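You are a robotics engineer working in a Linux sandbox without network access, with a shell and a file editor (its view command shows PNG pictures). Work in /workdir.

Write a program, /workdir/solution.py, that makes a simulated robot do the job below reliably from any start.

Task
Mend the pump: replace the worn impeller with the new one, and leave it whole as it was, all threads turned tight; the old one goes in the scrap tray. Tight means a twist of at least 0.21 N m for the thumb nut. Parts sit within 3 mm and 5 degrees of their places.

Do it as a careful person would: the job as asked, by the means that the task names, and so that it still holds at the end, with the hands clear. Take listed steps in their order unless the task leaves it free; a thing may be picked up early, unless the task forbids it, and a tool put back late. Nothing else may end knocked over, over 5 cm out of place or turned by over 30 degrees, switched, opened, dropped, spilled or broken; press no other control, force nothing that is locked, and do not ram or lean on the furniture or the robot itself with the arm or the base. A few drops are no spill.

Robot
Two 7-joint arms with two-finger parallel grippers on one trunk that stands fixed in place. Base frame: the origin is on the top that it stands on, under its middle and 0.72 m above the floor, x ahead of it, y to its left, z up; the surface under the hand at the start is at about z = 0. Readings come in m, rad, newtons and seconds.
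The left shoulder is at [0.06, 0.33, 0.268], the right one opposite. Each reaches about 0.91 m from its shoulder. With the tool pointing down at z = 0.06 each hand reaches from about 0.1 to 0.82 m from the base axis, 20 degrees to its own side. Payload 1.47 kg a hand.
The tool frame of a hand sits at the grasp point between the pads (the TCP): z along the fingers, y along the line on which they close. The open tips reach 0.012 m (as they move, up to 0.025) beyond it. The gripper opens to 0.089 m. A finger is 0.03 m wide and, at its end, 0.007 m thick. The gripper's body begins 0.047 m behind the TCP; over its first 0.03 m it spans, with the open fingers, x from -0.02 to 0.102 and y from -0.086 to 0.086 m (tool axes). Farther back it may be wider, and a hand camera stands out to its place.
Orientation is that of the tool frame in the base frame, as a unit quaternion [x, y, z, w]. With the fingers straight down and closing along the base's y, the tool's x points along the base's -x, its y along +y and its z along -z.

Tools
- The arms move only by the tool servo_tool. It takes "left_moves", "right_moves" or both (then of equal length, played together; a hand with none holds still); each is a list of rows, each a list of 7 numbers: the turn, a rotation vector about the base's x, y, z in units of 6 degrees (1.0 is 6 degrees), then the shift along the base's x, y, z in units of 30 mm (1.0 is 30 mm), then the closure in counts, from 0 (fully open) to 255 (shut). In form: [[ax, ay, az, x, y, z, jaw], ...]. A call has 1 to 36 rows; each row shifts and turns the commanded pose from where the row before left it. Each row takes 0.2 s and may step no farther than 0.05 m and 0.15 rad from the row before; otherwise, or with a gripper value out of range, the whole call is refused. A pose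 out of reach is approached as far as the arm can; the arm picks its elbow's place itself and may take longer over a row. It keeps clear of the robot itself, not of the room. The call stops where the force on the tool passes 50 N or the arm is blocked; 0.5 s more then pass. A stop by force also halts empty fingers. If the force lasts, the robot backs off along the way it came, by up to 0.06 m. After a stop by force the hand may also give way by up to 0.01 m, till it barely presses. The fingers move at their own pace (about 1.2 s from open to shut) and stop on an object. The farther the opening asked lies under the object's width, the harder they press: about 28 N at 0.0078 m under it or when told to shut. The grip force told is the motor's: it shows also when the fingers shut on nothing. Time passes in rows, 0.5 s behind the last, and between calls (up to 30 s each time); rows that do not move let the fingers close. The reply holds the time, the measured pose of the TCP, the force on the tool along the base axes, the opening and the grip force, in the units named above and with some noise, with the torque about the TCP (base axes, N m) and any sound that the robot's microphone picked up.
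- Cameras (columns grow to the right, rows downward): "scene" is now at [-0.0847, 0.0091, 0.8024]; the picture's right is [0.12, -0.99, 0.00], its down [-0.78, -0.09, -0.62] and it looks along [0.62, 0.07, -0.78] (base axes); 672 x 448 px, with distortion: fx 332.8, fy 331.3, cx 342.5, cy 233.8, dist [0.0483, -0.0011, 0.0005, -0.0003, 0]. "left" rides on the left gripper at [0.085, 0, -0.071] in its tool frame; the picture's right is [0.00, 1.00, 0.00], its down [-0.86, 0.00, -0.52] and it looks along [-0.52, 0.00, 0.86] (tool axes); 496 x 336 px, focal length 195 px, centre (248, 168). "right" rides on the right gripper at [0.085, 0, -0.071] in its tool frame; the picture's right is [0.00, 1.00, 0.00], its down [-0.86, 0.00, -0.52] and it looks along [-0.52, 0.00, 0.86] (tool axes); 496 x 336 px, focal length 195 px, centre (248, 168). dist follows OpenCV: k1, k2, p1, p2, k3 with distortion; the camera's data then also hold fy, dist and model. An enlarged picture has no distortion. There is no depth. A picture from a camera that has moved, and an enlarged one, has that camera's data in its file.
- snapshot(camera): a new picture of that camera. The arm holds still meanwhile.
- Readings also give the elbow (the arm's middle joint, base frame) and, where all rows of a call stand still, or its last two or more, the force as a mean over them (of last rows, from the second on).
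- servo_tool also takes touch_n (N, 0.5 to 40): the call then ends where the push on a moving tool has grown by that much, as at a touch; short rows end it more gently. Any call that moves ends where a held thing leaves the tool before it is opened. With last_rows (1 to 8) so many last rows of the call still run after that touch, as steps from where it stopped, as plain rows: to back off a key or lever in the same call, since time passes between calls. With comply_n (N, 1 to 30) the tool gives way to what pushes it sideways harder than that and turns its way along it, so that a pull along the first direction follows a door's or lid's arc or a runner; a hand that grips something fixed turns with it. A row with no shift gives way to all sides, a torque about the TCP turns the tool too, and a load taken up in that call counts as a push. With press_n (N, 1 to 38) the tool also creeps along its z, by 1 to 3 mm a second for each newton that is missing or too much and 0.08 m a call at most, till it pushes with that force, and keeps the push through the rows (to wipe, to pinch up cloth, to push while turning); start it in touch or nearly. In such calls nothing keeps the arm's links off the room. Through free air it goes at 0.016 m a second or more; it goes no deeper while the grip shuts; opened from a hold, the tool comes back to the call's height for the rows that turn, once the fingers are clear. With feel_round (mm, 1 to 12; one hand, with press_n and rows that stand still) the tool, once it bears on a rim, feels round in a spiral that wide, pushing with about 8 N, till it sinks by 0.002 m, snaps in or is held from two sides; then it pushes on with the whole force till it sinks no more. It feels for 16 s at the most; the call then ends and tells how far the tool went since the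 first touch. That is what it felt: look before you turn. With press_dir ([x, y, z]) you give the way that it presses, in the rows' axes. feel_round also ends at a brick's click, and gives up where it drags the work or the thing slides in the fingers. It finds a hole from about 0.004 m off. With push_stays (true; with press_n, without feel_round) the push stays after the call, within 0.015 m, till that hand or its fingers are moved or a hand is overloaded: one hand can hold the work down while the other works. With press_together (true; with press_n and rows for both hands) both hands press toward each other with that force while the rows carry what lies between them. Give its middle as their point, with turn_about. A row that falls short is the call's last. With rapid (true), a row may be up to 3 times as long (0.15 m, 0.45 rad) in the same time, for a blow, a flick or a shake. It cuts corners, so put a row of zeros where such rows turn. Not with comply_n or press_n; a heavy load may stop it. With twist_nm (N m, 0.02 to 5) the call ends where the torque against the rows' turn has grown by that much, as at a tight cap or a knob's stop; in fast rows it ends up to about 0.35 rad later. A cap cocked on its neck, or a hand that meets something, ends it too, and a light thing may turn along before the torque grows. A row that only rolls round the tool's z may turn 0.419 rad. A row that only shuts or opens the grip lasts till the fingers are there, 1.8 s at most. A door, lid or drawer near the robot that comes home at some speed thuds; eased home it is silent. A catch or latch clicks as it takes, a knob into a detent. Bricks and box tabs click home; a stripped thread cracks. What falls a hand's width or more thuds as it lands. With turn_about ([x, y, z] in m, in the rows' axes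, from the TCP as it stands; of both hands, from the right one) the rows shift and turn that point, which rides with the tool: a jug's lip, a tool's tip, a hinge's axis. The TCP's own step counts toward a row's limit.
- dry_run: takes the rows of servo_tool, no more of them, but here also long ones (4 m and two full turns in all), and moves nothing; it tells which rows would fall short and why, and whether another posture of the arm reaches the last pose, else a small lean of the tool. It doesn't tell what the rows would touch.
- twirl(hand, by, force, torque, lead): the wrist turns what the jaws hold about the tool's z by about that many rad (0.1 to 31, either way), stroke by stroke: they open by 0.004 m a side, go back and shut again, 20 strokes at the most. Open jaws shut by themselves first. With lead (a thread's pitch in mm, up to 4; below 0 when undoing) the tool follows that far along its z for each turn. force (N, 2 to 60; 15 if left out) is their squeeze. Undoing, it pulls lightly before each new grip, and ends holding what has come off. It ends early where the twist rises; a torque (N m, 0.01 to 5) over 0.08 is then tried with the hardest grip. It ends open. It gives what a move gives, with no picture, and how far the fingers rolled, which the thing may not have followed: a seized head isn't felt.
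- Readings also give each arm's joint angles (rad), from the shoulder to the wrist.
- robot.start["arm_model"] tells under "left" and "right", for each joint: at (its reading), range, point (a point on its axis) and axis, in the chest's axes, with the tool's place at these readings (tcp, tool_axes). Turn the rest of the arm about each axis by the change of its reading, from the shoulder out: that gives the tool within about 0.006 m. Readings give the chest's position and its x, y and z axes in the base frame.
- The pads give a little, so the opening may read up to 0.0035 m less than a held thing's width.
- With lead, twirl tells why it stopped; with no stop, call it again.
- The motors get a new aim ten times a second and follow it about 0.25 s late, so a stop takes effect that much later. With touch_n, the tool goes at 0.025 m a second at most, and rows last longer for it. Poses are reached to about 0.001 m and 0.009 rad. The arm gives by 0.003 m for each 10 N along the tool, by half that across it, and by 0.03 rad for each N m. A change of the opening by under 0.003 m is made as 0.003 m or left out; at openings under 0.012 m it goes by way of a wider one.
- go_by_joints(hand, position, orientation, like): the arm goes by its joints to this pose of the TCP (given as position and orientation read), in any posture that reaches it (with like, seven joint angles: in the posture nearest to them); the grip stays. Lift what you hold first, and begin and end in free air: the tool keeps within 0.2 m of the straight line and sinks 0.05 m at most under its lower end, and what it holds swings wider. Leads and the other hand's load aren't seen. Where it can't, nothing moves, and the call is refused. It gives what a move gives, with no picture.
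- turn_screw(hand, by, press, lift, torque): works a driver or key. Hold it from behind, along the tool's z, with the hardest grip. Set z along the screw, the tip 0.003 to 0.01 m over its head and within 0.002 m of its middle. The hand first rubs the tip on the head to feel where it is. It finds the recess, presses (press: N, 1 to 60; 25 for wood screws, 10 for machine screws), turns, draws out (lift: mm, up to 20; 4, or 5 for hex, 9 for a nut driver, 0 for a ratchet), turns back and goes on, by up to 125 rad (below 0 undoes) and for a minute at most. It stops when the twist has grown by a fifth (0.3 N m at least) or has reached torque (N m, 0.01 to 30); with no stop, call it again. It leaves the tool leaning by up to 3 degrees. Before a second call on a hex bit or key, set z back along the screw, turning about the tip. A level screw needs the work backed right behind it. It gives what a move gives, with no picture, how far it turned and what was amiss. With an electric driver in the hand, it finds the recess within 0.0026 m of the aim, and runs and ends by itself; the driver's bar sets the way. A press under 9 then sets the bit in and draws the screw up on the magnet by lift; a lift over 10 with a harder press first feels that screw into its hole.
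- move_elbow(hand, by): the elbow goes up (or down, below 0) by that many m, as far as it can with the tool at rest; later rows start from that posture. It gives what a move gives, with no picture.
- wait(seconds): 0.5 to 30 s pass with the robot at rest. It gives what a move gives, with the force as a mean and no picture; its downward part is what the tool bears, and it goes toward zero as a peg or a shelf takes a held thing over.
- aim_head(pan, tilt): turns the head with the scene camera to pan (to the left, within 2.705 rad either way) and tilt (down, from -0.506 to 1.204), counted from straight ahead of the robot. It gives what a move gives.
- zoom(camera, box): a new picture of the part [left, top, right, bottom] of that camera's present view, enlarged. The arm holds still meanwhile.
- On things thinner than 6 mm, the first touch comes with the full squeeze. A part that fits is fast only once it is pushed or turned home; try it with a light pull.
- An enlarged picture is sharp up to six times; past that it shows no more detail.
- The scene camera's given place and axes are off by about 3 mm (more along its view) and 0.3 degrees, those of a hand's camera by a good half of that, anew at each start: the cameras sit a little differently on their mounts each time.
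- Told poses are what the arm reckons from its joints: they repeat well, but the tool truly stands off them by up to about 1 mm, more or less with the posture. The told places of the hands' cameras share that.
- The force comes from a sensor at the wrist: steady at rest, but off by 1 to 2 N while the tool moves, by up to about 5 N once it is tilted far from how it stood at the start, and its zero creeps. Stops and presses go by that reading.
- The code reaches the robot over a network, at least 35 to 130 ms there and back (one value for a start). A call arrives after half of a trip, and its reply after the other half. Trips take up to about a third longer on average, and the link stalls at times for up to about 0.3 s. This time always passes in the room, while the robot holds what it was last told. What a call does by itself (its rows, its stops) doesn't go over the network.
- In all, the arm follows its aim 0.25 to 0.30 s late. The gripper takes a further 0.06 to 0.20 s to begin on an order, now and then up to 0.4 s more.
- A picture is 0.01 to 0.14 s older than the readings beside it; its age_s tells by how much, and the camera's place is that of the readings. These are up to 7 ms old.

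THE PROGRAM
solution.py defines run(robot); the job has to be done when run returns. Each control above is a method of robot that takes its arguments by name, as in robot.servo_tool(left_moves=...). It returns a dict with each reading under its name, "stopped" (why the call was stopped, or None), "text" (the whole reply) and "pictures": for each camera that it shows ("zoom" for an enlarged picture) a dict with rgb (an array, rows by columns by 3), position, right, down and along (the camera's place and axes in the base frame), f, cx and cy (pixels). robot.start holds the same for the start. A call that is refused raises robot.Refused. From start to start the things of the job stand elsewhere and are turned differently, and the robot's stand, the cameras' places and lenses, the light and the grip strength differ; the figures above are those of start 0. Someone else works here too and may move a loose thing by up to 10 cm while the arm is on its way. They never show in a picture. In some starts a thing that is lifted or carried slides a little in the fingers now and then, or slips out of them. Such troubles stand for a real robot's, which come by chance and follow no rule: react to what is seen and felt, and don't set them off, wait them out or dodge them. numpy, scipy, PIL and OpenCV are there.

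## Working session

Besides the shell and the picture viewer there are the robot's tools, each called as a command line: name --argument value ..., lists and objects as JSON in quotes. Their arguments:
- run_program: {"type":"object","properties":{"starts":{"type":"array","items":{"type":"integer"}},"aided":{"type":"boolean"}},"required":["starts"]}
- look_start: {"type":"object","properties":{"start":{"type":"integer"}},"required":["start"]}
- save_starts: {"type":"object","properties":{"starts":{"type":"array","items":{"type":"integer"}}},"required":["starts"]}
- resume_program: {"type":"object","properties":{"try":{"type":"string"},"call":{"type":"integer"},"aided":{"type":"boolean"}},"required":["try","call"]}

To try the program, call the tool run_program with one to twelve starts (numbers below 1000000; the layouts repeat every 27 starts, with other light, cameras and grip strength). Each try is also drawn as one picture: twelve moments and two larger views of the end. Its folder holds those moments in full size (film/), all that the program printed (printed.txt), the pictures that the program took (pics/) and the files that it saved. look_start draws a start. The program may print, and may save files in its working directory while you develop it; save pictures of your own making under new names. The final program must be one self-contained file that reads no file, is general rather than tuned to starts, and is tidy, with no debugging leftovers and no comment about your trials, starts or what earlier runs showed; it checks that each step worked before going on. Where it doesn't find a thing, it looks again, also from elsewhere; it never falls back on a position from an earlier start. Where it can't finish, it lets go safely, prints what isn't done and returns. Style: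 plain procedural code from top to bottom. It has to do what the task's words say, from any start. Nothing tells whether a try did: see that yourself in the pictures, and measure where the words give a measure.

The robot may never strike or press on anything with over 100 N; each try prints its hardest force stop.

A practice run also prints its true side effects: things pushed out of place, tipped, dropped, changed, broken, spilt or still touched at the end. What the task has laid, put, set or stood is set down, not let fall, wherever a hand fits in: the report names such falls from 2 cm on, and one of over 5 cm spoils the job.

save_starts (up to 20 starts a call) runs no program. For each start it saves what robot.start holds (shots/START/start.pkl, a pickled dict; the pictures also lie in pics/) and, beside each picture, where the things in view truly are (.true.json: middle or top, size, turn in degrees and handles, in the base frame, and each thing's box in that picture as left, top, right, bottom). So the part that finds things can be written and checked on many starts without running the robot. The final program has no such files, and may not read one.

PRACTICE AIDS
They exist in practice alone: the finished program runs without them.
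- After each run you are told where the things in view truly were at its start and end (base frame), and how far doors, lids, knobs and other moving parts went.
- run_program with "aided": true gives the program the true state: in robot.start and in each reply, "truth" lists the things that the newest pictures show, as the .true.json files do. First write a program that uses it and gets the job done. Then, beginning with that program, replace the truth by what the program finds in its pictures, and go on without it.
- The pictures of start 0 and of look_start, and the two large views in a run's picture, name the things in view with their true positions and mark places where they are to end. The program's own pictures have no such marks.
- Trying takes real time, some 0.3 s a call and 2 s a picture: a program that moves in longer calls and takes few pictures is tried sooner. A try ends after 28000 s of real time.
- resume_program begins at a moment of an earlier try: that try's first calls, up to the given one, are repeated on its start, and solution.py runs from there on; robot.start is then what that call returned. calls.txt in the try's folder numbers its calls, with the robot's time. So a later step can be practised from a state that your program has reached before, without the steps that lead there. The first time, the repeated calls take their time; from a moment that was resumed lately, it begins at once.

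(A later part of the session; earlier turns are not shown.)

View /workdir/dev/v.png

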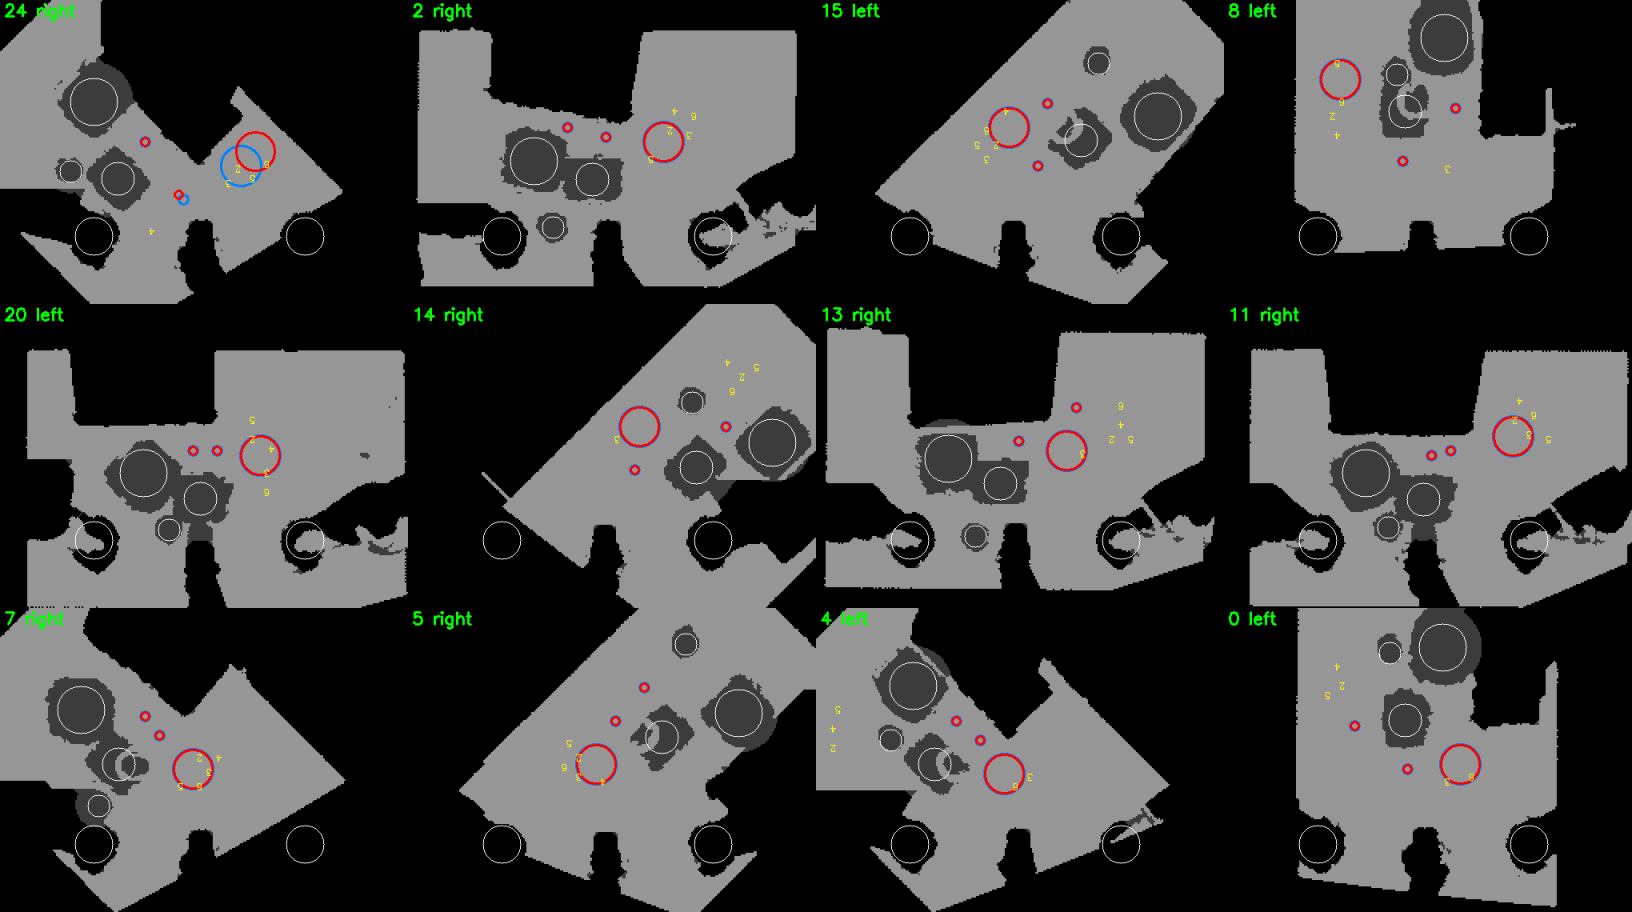

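```bash
cd /workdir; dev/build.sh; wc -l solution.py; ls runs | tail -5; cat dev/build.sh
```

```text
1788 solution.py
1788 solution.py
050_start430
050_start431
051_start407
051_start429
051_start430
#!/bin/sh
cd /workdir; cat dev/p[1-6]_*.py > solution.py
[ "$1" = final ] || cat dev/tail.py $2 >> solution.py
python3 -c "import solution"; rm -rf __pycache__; wc -l solution.py
```

```bash
cd /workdir; cat dev/p1_head.py dev/p2_motion.py
```

```text
"""Mend the pump: swap the worn impeller for the new one and close the pump again.

The two thumb nuts and the cover are taken off and stood on the bench, the worn
impeller is laid in the scrap tray, the new one is set on the shaft, and cover
and nuts go back to where they were measured before they came off.

Lengths are in m, angles in rad. A part's place is the middle of its foot.
"""
import re
from contextlib import suppress
from itertools import chain, combinations, islice, product
from types import SimpleNamespace

import cv2
import numpy as np
from scipy import ndimage
from scipy.optimize import least_squares
from scipy.spatial.transform import Rotation as Rot

UP = np.array([0.0, 0.0, 1.0])

# The robot.
SHOULDER = {"left": np.array([0.06, 0.33, 0.268]), "right": np.array([0.06, -0.33, 0.268])}
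POLE = np.array([-0.01, 0.0, 0.0])      # the foot of the head's mast
SIDE = {"left": 1.0, "right": -1.0}
FULL_OPENING = 0.089
TIP = 0.025                  # fingertips beyond the TCP at a narrow opening
HALF_FINGER = 0.015          # half of a finger's width
SPIN_LIMIT = 2.85            # the last joint is kept within this
SPIN_MIDDLE = -0.3           # the left camera's turn from outward in the middle of that range
PARK_AZIMUTH = 2.0           # an idle arm points this far to its own side
TUCK_AZIMUTH = 2.4           # or this far, if the pump is close to its shoulder
UPRIGHT_REACH = 0.45         # with the hand this far from the shoulder, the upper arm can stand upright
CRUISE = 0.44                # TCP height for swinging an arm in or out
LOOKOUT = 0.35               # TCP height for searching the bench
HOVER = 0.07                 # how far over its grasp a hand looks at a part
HEADINGS = np.arange(24) * np.pi / 12
HAND_CAMERA = SimpleNamespace(at=np.array([0.085, 0.0, -0.071]), f=194.6, size=(496, 336),
                              axes=np.array([[0, 1, 0], [-0.8545, 0, -0.5195], [-0.5195, 0, 0.8545]]))
# Balls (x, y, z, radius in the tool frame) for fingers, their way in, knuckles, camera, palm and wrist.
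HAND_SHAPE = np.array([[0, 0.027, 0.011, 0.014], [0, -0.027, 0.011, 0.014], [0, 0.015, 0.011, 0.008],
                       [0, -0.015, 0.011, 0.008], [0, 0.05, -0.035, 0.025], [0, -0.05, -0.035, 0.025],
                       [0.08, 0.025, -0.075, 0.028], [0.08, -0.025, -0.075, 0.028],
                       [0, 0, -0.09, 0.043], [0, 0, -0.17, 0.05], [0, 0, -0.247, 0.055]])

# The pump.
STUD_OFFSET = 0.068          # from the shaft to each stud
STUD_TOP = 0.095
SPOUT_TOP = 0.108
OUTLET = np.array([[0.029, 0.056, 0.0], [0.029, 0.076, 0.0]])    # points under the outlet pipe, in the pump's frame
COLLAR = 0.005               # the height of the collar under a nut's knurl
PITCH = 0.001
TIGHT_TWISTS = (0.32, 0.32, 0.3, 0.28, 0.26, 0.25)    # N m asked for in turn; 0.21 is the least that will do
PUSHES = (6, 12, 18, 36)     # N, tried in turn on a part that binds on its pin
PROBES = np.array([(0, 0), (-2, 0), (2, 0), (1, 1.8), (-1, -1.8), (-1, 1.8), (1, -1.8), (-4, 0), (4, 0)]) / 1000
TRAY_WIDTH, TRAY_RIM, TRAY_FLOOR = 0.15, 0.035, 0.004

# The loose parts. width: between the pads; tips, waist: height over the foot of the fingertips
# and of the point that they pinch; leans: tool leans to take the part with;
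# mouth, rest, seat: height of the foot as it meets its pin, when pushed on, and when home;
# tint: weights of L, a and b in finding edges;
# rings: its circular edges as (x of the middle, z, radius, what of it shows);
# edge: the pinch for turning it over, with its point and its distance from the far edge (arm).
NUT = SimpleNamespace(
    radius=0.014, height=0.018, width=0.028, arm=0.0, tips=0.002, waist=0.0115, leans=(0.0, 0.26, 0.52),
    mouth=STUD_TOP, rest=0.086, seat=0.080, tint=(0.25, 1.0, 0.3),
    rings=[(0, COLLAR, 0.0137, "near"), (0, 0.018, 0.0137, "far"), (0, 0.018, 0.0036, "all"),
           (0, 0.0, 0.009, "collar"), (0, 0.0, 0.0036, "all")])
IMPELLER = SimpleNamespace(
    radius=0.036, height=0.040, width=0.022, arm=0.0, tips=0.0235, waist=0.035, leans=(0.0, 0.26, 0.52, 0.75, -0.3),
    mouth=0.080, rest=0.052, seat=0.052, tint=(1.0, 1.0, 1.0),
    rings=[(0, 0.0015, 0.036, "near"), (0, 0.0025, 0.036, "far"), (0, 0.04, 0.0093, "all"), (0, 0, 0.0045, "all")],
    edge=SimpleNamespace(point=np.array([0, 0, 0.002]), width=0.072, arm=0.036, least_lean=-0.6))
# The cover: without its ears, whole, and with the nuts on it.
PLATE = SimpleNamespace(
    tint=(1.0, 0.5, 0.5), rings=[(0, 0.008, 0.053, "flanks"), (0, 0.036, 0.019, "all"), (0, 0.036, 0.0141, "all"),
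                                 (0, 0.0, 0.053, "flanks"), (0, 0.0, 0.0141, "all")])
COVER = SimpleNamespace(
    radius=0.081, height=0.036, width=0.038, arm=0.0, tips=0.014, waist=0.028, leans=(0.0, 0.26, 0.52),
    mouth=STUD_TOP, rest=0.072, seat=0.072, tint=PLATE.tint,
    rings=PLATE.rings + [(x, z, radius, shows) for x in (STUD_OFFSET, -STUD_OFFSET) for z in (0.0, 0.008)
                         for radius, shows in ((0.0034, "all"), (0.013, "outer"))],
    edge=SimpleNamespace(point=np.array([0.070, 0, 0.004]), width=0.026, arm=0.151, least_lean=-1.3))
PUMP = SimpleNamespace(
    tint=PLATE.tint,
    rings=PLATE.rings + [(x, 0.026, radius, shows) for x in (STUD_OFFSET, -STUD_OFFSET)
                         for radius, shows in ((0.0137, "far"), (0.0036, "all"))])
LEANS = (-0.5, -0.26, 0.0, 0.26, 0.52, 0.75, 1.07)    # tool leans for taking a part that has fallen
ON_EDGE = 1.22               # the tilt at which an overturned part is set on its edge
EDGE_DEPTH = 0.008           # how far the fingertips reach past the point of an edge pinch

# The map of the bench.
CELL = 0.005
GRID = np.stack(np.meshgrid(np.arange(-0.2, 1.05, CELL), np.arange(-0.85, 0.85, CELL), [0.0],
                            indexing="ij"), -1)[:, :, 0]


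class Setback(Exception):
    """A step did not work out and can be tried again."""


def wrap(angle):
    return (angle + np.pi) % (2 * np.pi) - np.pi


def level(angle):
    """The horizontal unit vector at this azimuth."""
    return np.array([np.cos(angle), np.sin(angle), 0.0])


def bearing(vector):
    return np.arctan2(vector[1], vector[0])


def apart(a, b=(0.0, 0.0)):
    """Horizontal distance."""
    return np.linalg.norm(np.asarray(a)[..., :2] - np.asarray(b)[..., :2], axis=-1)


def off_line(points, a, b):
    """Horizontal distance from the stretch between a and b."""
    share = ((points - a) * (b - a))[..., :2].sum(-1) / (apart(a, b) ** 2 + 1e-9)
    return apart(points, a + share.clip(0, 1)[..., None] * (b - a))


def upright(yaw):
    return Rot.from_euler("z", yaw)


def yaw_of(turn):
    return bearing(turn.apply([1, 0, 0]))


def tilt_of(turn):
    return np.arccos(np.clip(turn.apply(UP)[2], -1, 1))


# ---------------------------------------------------------------- moving the arms

def call(job, control, **arguments):
    """Use a control of the robot and keep its readings."""
    try:
        reply = getattr(job.robot, control)(**arguments)
    except job.robot.Refused as refusal:
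        raise Setback(f"{control} was refused: {refusal}")
    job.now.update(reply)
    return reply


def tool_pose(job, hand):
    return np.array(job.now[hand + "_position"]), Rot.from_quat(job.now[hand + "_orientation"])


def attitude(heading, lean=0.0):
    """Fingers down, the camera on the side `heading`, the fingers leaning toward that side."""
    return Rot.from_euler("ZYX", [heading, -lean, np.pi])


def heading_and_lean(turn):
    across, along = turn.apply([[0, 1, 0], [0, 0, 1]])
    heading = bearing(across) + np.pi / 2
    return heading, np.arctan2(along @ level(heading), -along[2])


def tip_reach(opening):
    """How far the fingertips reach beyond the TCP."""
    return TIP - 0.013 * max((opening - 0.03) / (FULL_OPENING - 0.03), 0.0) ** 2


def raised(pose, by):
    return pose[0] + by * UP, pose[1]


def spin_joint(job, hand):
    """The last joint's angle, counted anticlockwise as seen from above."""
    return SIDE[hand] * job.now[hand + "_joint angles"][6]


def stance_of(hand, pose, spin_near=0.0):
    """A pose about the shoulder: azimuth, radius, height, the camera's spin from outward, lean."""
    offset = pose[0] - SHOULDER[hand]
    heading, lean = heading_and_lean(pose[1])
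    spin = spin_near + wrap(heading - bearing(offset) - spin_near)
    return np.array([bearing(offset), np.hypot(*offset[:2]), pose[0][2], spin, lean])


def present_stance(job, hand):
    return stance_of(hand, tool_pose(job, hand), spin_joint(job, hand))


def pose_of(hand, stance):
    azimuth, radius, height, spin, lean = stance
    position = SHOULDER[hand] + radius * level(azimuth)
    position[2] = height
    return position, attitude(azimuth + spin, lean)


def sweep(hand, stances):
    """Poses that lead through these stances on arcs about the shoulder."""
    poses = []
    for a, b in zip(stances, stances[1:]):
        change = b - a
        count = int(np.ceil(max(abs(change[0]) / 0.4, abs(change[0] + change[3]) / 0.8, 1e-6)))
        poses += [pose_of(hand, a + change * k / count) for k in range(1, count + 1)]
    return poses


def route(hand, start, goal, height):
    """Up, across at `height` or more, and down to the pose `goal`."""
    end = stance_of(hand, goal, SIDE[hand] * SPIN_MIDDLE)
    over_start, over_end = start.copy(), end.copy()
    over_start[2], over_end[2] = max(start[2], height), max(end[2], height)
    stances = [start, over_start, over_end, end]
    if start[2] > CRUISE - 0.03:
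        stances.insert(2, np.array([end[0], min(max(end[1], 0.3), 0.42), CRUISE - 0.04, end[3], end[4]]))
    return sweep(hand, stances)


def rows_through(job, hand, poses, step=np.inf, turn_step=np.inf):
    rows, (position, turn) = [], tool_pose(job, hand)
    for next_position, next_turn in poses:
        shift, twist = next_position - position, (next_turn * turn.inv()).as_rotvec()
        count = int(np.ceil(max(np.linalg.norm(shift) / step, np.linalg.norm(twist) / turn_step, 1e-6)))
        rows += [[*(twist / count / np.radians(6)), *(shift / count / 0.03), job.jaw[hand]]] * count
        position, turn = next_position, next_turn
    return rows


def roll_rows(job, hand, angle):
    """Rows that turn the upright tool on the spot, anticlockwise as seen from above."""
    count = int(np.ceil(abs(angle) / 0.41 + 1e-6))
    axis = -tool_pose(job, hand)[1].apply(UP)
    return [[*(axis * angle / count / np.radians(6)), 0, 0, 0, job.jaw[hand]]] * count


def jaw_rows(job, hand, opening):
    job.jaw[hand] = 255 * min(max(1 - opening / FULL_OPENING, 0.0), 1.0)
    return [[0, 0, 0, 0, 0, 0, job.jaw[hand]]]


def first_short_row(job, hand, rows):
    """The index of the first row that the arm could not follow, or None."""
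    reply = call(job, "dry_run", **{hand + "_moves": np.array(rows, float).tolist()})
    short = re.search(r"would fall short: rows? (\d+)", reply["text"])
    return int(short.group(1)) - 1 if short else None


def can_follow(job, hand, poses):
    rows = rows_through(job, hand, poses)
    return len(rows) <= 36 and first_short_row(job, hand, rows) is None


def holds(job, hand, part):
    width = job.now[hand + "_gripper_width"]
    return -0.004 < width - part.pinch.width < 0.0015 and job.now[hand + "_grip_force"] > 5


def snagged(job, hand, trouble):
    """The setback for a hand that met trouble; its pose is noted, so that the next try goes another way."""
    position, turn = tool_pose(job, hand)
    job.snags.append((position, heading_and_lean(turn)[0]))
    return Setback(trouble)


def play(job, hand, rows, **guards):
    """Run rows. Tells whether a guard ended them; any other stop is a setback."""
    for first in range(0, len(rows), 36):
        batch = np.array(rows[first:first + 36], float).tolist()
        reply = call(job, "servo_tool", **{hand + "_moves": batch}, **guards)
        if job.held and not holds(job, hand, job.held):
            part, job.held = job.held, None
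            part.at, part.lost, part.seated = tool_pose(job, hand)[0] * [1, 1, 0], True, False
            raise Setback(f"the {part.name} slipped out of the fingers")
        if guards and "asked" in (reply["stopped"] or ""):
            return True
        if reply["stopped"] or "out of reach" in reply["text"]:
            raise snagged(job, hand, reply["stopped"] or f"the {hand} hand fell short")
    return False


def follow(job, hand, poses, step=0.04):
    """Move through free air and make sure that the hand arrives."""
    play(job, hand, rows_through(job, hand, poses, step, 0.14))
    position, turn = tool_pose(job, hand)
    if np.linalg.norm(position - poses[-1][0]) > 0.006 or (turn * poses[-1][1].inv()).magnitude() > 0.06:
        raise snagged(job, hand, f"the {hand} hand fell short")


def settle(job, hand, pose):
    """Come to a pose nearby as closely as the arm can."""
    for _ in range(3):
        follow(job, hand, [pose], 0.015)
        if apart(tool_pose(job, hand)[0], pose[0]) < 0.0005:
            break


def feel(job, hand, pose, force, step=0.004):
    """Move slowly toward a pose. Tells whether a push of `force` N came first."""
    return play(job, hand, rows_through(job, hand, [pose], step, 0.05), touch_n=force)


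def climb(job, hand, height):
    """Go up to this height, out from under a shoulder if need be. Tells whether the way was free."""
    position, turn = tool_pose(job, hand)
    away = level(bearing(position - min(SHOULDER.values(), key=lambda shoulder: apart(shoulder, position))))
    for angle, aside in product((0.0, 0.8, -0.8, 1.6, -1.6), (0.0, 0.03, 0.06)):
        turned = upright(angle) * turn
        poses = [(position, turned), (position + aside * away + max(height - position[2], 0.002) * UP, turned)]
        if can_follow(job, hand, poses):
            return not play(job, hand, rows_through(job, hand, poses, 0.004, 0.05), touch_n=15)
    return False


def rise(job, hand, height):
    """Go up to this height; a hand that is caught under something draws back first. Tells whether it got there."""
    if climb(job, hand, height):
        return True
    position, turn = tool_pose(job, hand)
    outward = level(bearing(position - job.pump.at)) if job.pump else np.zeros(3)
    feel(job, hand, (position + 0.05 * level(bearing(0.3 * outward - turn.apply(UP))) - 0.003 * UP, turn), 15)
    return climb(job, hand, height)


def arm_twist(job, hand):
    """How far the upper arm is turned about its length; at 0 the whole arm lies in one upright plane."""
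    return abs(job.now[hand + "_joint angles"][2])


def is_wound(job, hand):
    """Whether the upper arm or the forearm has wound half way round."""
    return max(arm_twist(job, hand), abs(job.now[hand + "_joint angles"][4])) > np.pi / 2


def raise_elbow(job, hand):
    """The elbow lags behind in a sweep; left alone, it would drift down and out toward the furniture."""
    if arm_twist(job, hand) > 0.3:
        call(job, "move_elbow", hand=hand, by=0.2)


def go_untwisted(job, hand, stance):
    """Go by the joints to this stance, with the whole arm as nearly in one upright plane as it will go."""
    position, turn = pose_of(hand, stance)
    call(job, "go_by_joints", hand=hand, position=position.tolist(), orientation=turn.as_quat().tolist(),
         like=[-SIDE[hand] * stance[0], -0.2, 0.0, 1.5, 0.0, 1.8, SIDE[hand] * stance[3]])


def align(job, hand):
    """Take the twist out of the arm, if it finds a way; the hand stays where it is."""
    stance = present_stance(job, hand)
    with suppress(Setback):
        for _ in range(4):
            if is_wound(job, hand) or arm_twist(job, hand) > 0.15:
                go_untwisted(job, hand, stance)


def go_high(job, hand, radius):
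    """Raise the empty hand to the cruising height, about this far from its shoulder."""
    start = present_stance(job, hand)
    lifted = np.maximum(start, [-np.inf, 0, travel_height(job), -np.inf, -np.inf])
    for swing, reach in ((0.0, radius), (0.0, 0.38), (0.3, 0.42), (0.6, 0.42), (0.0, 0.6), (-0.3, 0.42)):
        poses = sweep(hand, [start, lifted, np.array([start[0] + SIDE[hand] * swing, reach, CRUISE, start[3], 0.0])])
        if can_follow(job, hand, poses):
            return follow(job, hand, poses, 0.048)
    climb(job, hand, LOOKOUT)
    go_untwisted(job, hand, [start[0], radius, CRUISE, 0.0, 0.0])


def unwind(job, hand):
    """Raise the elbow. An arm that has wound half way round is stood upright and turned back."""
    raise_elbow(job, hand)
    if is_wound(job, hand):
        go_high(job, hand, UPRIGHT_REACH)
        raise_elbow(job, hand)
        align(job, hand)


def park(job, hand):
    """Raise an arm and swing it out to its own side; next to the pump, its shoulder is turned out of the way too."""
    go_high(job, hand, np.clip(present_stance(job, hand)[1], 0.3, 0.5))
    unwind(job, hand)
    crowding = job.pump is not None and apart(job.pump.at, SHOULDER[hand]) < 0.3
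    home = np.array([SIDE[hand] * (TUCK_AZIMUTH if crowding else PARK_AZIMUTH), 0.35, CRUISE + 0.02, 0.0, 0.0])
    follow(job, hand, sweep(hand, [present_stance(job, hand), home]), 0.048)
    if crowding:
        align(job, hand)
    job.hand = None


def take_hand(job, hand):
    """One arm works at a time, with its elbow up, and by its own measure of the pump; the other keeps clear."""
    if job.hand not in (None, hand):
        park(job, job.hand)
    job.hand = hand
    unwind(job, hand)
    if hand in job.pump_seen:
        place_pump(job, job.pump_seen[hand])


def travel_height(job, part=None):
    """TCP height at which the fingers, and a part in them, pass over the pump."""
    top = SPOUT_TOP if job.cover.seated else STUD_TOP + 0.004
    return top + 0.015 + TIP + (max(part.kind.tips, part.pinch.arm) + 0.004 if part else 0.0)


def travel(job, hand, goal):
    poses = route(hand, present_stance(job, hand), goal, travel_height(job, job.held))
    follow(job, hand, poses, 0.02 if job.held else 0.045)
    raise_elbow(job, hand)
```

run_program --starts '[429,537,564]'

```text
start 429: the program ran to its end; ended at 925 s after 534 calls; force stops 0; side effects: none; picture: runs/052_start429/film.png
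truly, at the start (base frame, m): new impeller middle [0.262, 0.405, 0.02], turned -11.0 degrees; pump cover middle [0.24, 0.255, 0.09], turned -135.0 degrees; thumb nut middle [0.288, 0.303, 0.089], turned -135.0 degrees; thumb nut middle [0.192, 0.207, 0.089], turned -135.0 degrees; worn impeller middle [0.24, 0.255, 0.072], turned -135.0 degrees; scrap top [0.481, 0.325, 0.004], turned -135.0 degrees; leaflet middle [0.505, 0.085, 0.133], turned -135.0 degrees; scrap tray middle [0.481, 0.325, 0.018], turned -135.0 degrees
truly, at the end (base frame, m): new impeller middle [0.241, 0.254, 0.072], turned -11.0 degrees; pump cover middle [0.241, 0.254, 0.09], turned -135.0 degrees; thumb nut middle [0.288, 0.303, 0.089], turned 55.0 degrees; thumb nut middle [0.192, 0.207, 0.089], turned -159.0 degrees; worn impeller middle [0.48, 0.33, 0.024], turned 180.0 degrees; scrap top [0.481, 0.325, 0.004], turned -135.0 degrees
330.8 Setback: the pump cover found no firm footing
925.5 The pump is mended.

start 537: the program ran to its end; ended at 850 s after 508 calls; force stops 0; side effects: none; picture: runs/052_start537/film.png
truly, at the start (base frame, m): new impeller middle [0.262, 0.404, 0.02], turned -11.0 degrees; pump cover middle [0.24, 0.255, 0.09], turned -135.0 degrees; thumb nut middle [0.288, 0.303, 0.089], turned -135.0 degrees; thumb nut middle [0.192, 0.206, 0.089], turned -135.0 degrees; worn impeller middle [0.24, 0.255, 0.072], turned -135.0 degrees; scrap top [0.481, 0.325, 0.004], turned -135.0 degrees; leaflet middle [0.505, 0.085, 0.133], turned -135.0 degrees; scrap tray middle [0.481, 0.325, 0.018], turned -135.0 degrees
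truly, at the end (base frame, m): new impeller middle [0.24, 0.255, 0.072], turned -9.0 degrees; pump cover middle [0.24, 0.255, 0.09], turned -135.0 degrees; thumb nut middle [0.288, 0.303, 0.089], turned 68.0 degrees; thumb nut middle [0.192, 0.206, 0.089], turned -135.0 degrees; worn impeller middle [0.485, 0.331, 0.024], turned -180.0 degrees; scrap top [0.481, 0.325, 0.004], turned -135.0 degrees
653.6 Setback: the fingers missed the thumb nut
849.8 The pump is mended.

start 564: the program ran to its end; ended at 1206 s after 660 calls; force stops 0; side effects: none; picture: runs/052_start564/film.png
truly, at the start (base frame, m): new impeller middle [0.262, 0.404, 0.02], turned -11.0 degrees; pump cover middle [0.24, 0.255, 0.09], turned -135.0 degrees; thumb nut middle [0.288, 0.303, 0.089], turned -135.0 degrees; thumb nut middle [0.192, 0.206, 0.089], turned -135.0 degrees; worn impeller middle [0.24, 0.255, 0.072], turned -135.0 degrees; scrap top [0.481, 0.325, 0.004], turned -135.0 degrees; leaflet middle [0.505, 0.085, 0.133], turned -135.0 degrees; scrap tray middle [0.481, 0.325, 0.018], turned -135.0 degrees
truly, at the end (base frame, m): new impeller middle [0.24, 0.255, 0.072], turned -10.0 degrees; pump cover middle [0.24, 0.255, 0.09], turned -135.0 degrees; thumb nut middle [0.288, 0.303, 0.089], turned 165.0 degrees; thumb nut middle [0.192, 0.206, 0.089], turned 69.0 degrees; worn impeller middle [0.481, 0.33, 0.024], turned 180.0 degrees; scrap top [0.481, 0.325, 0.004], turned -135.0 degrees
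838.1 Setback: the fingers missed the thumb nut
1206.2 The pump is mended.
```

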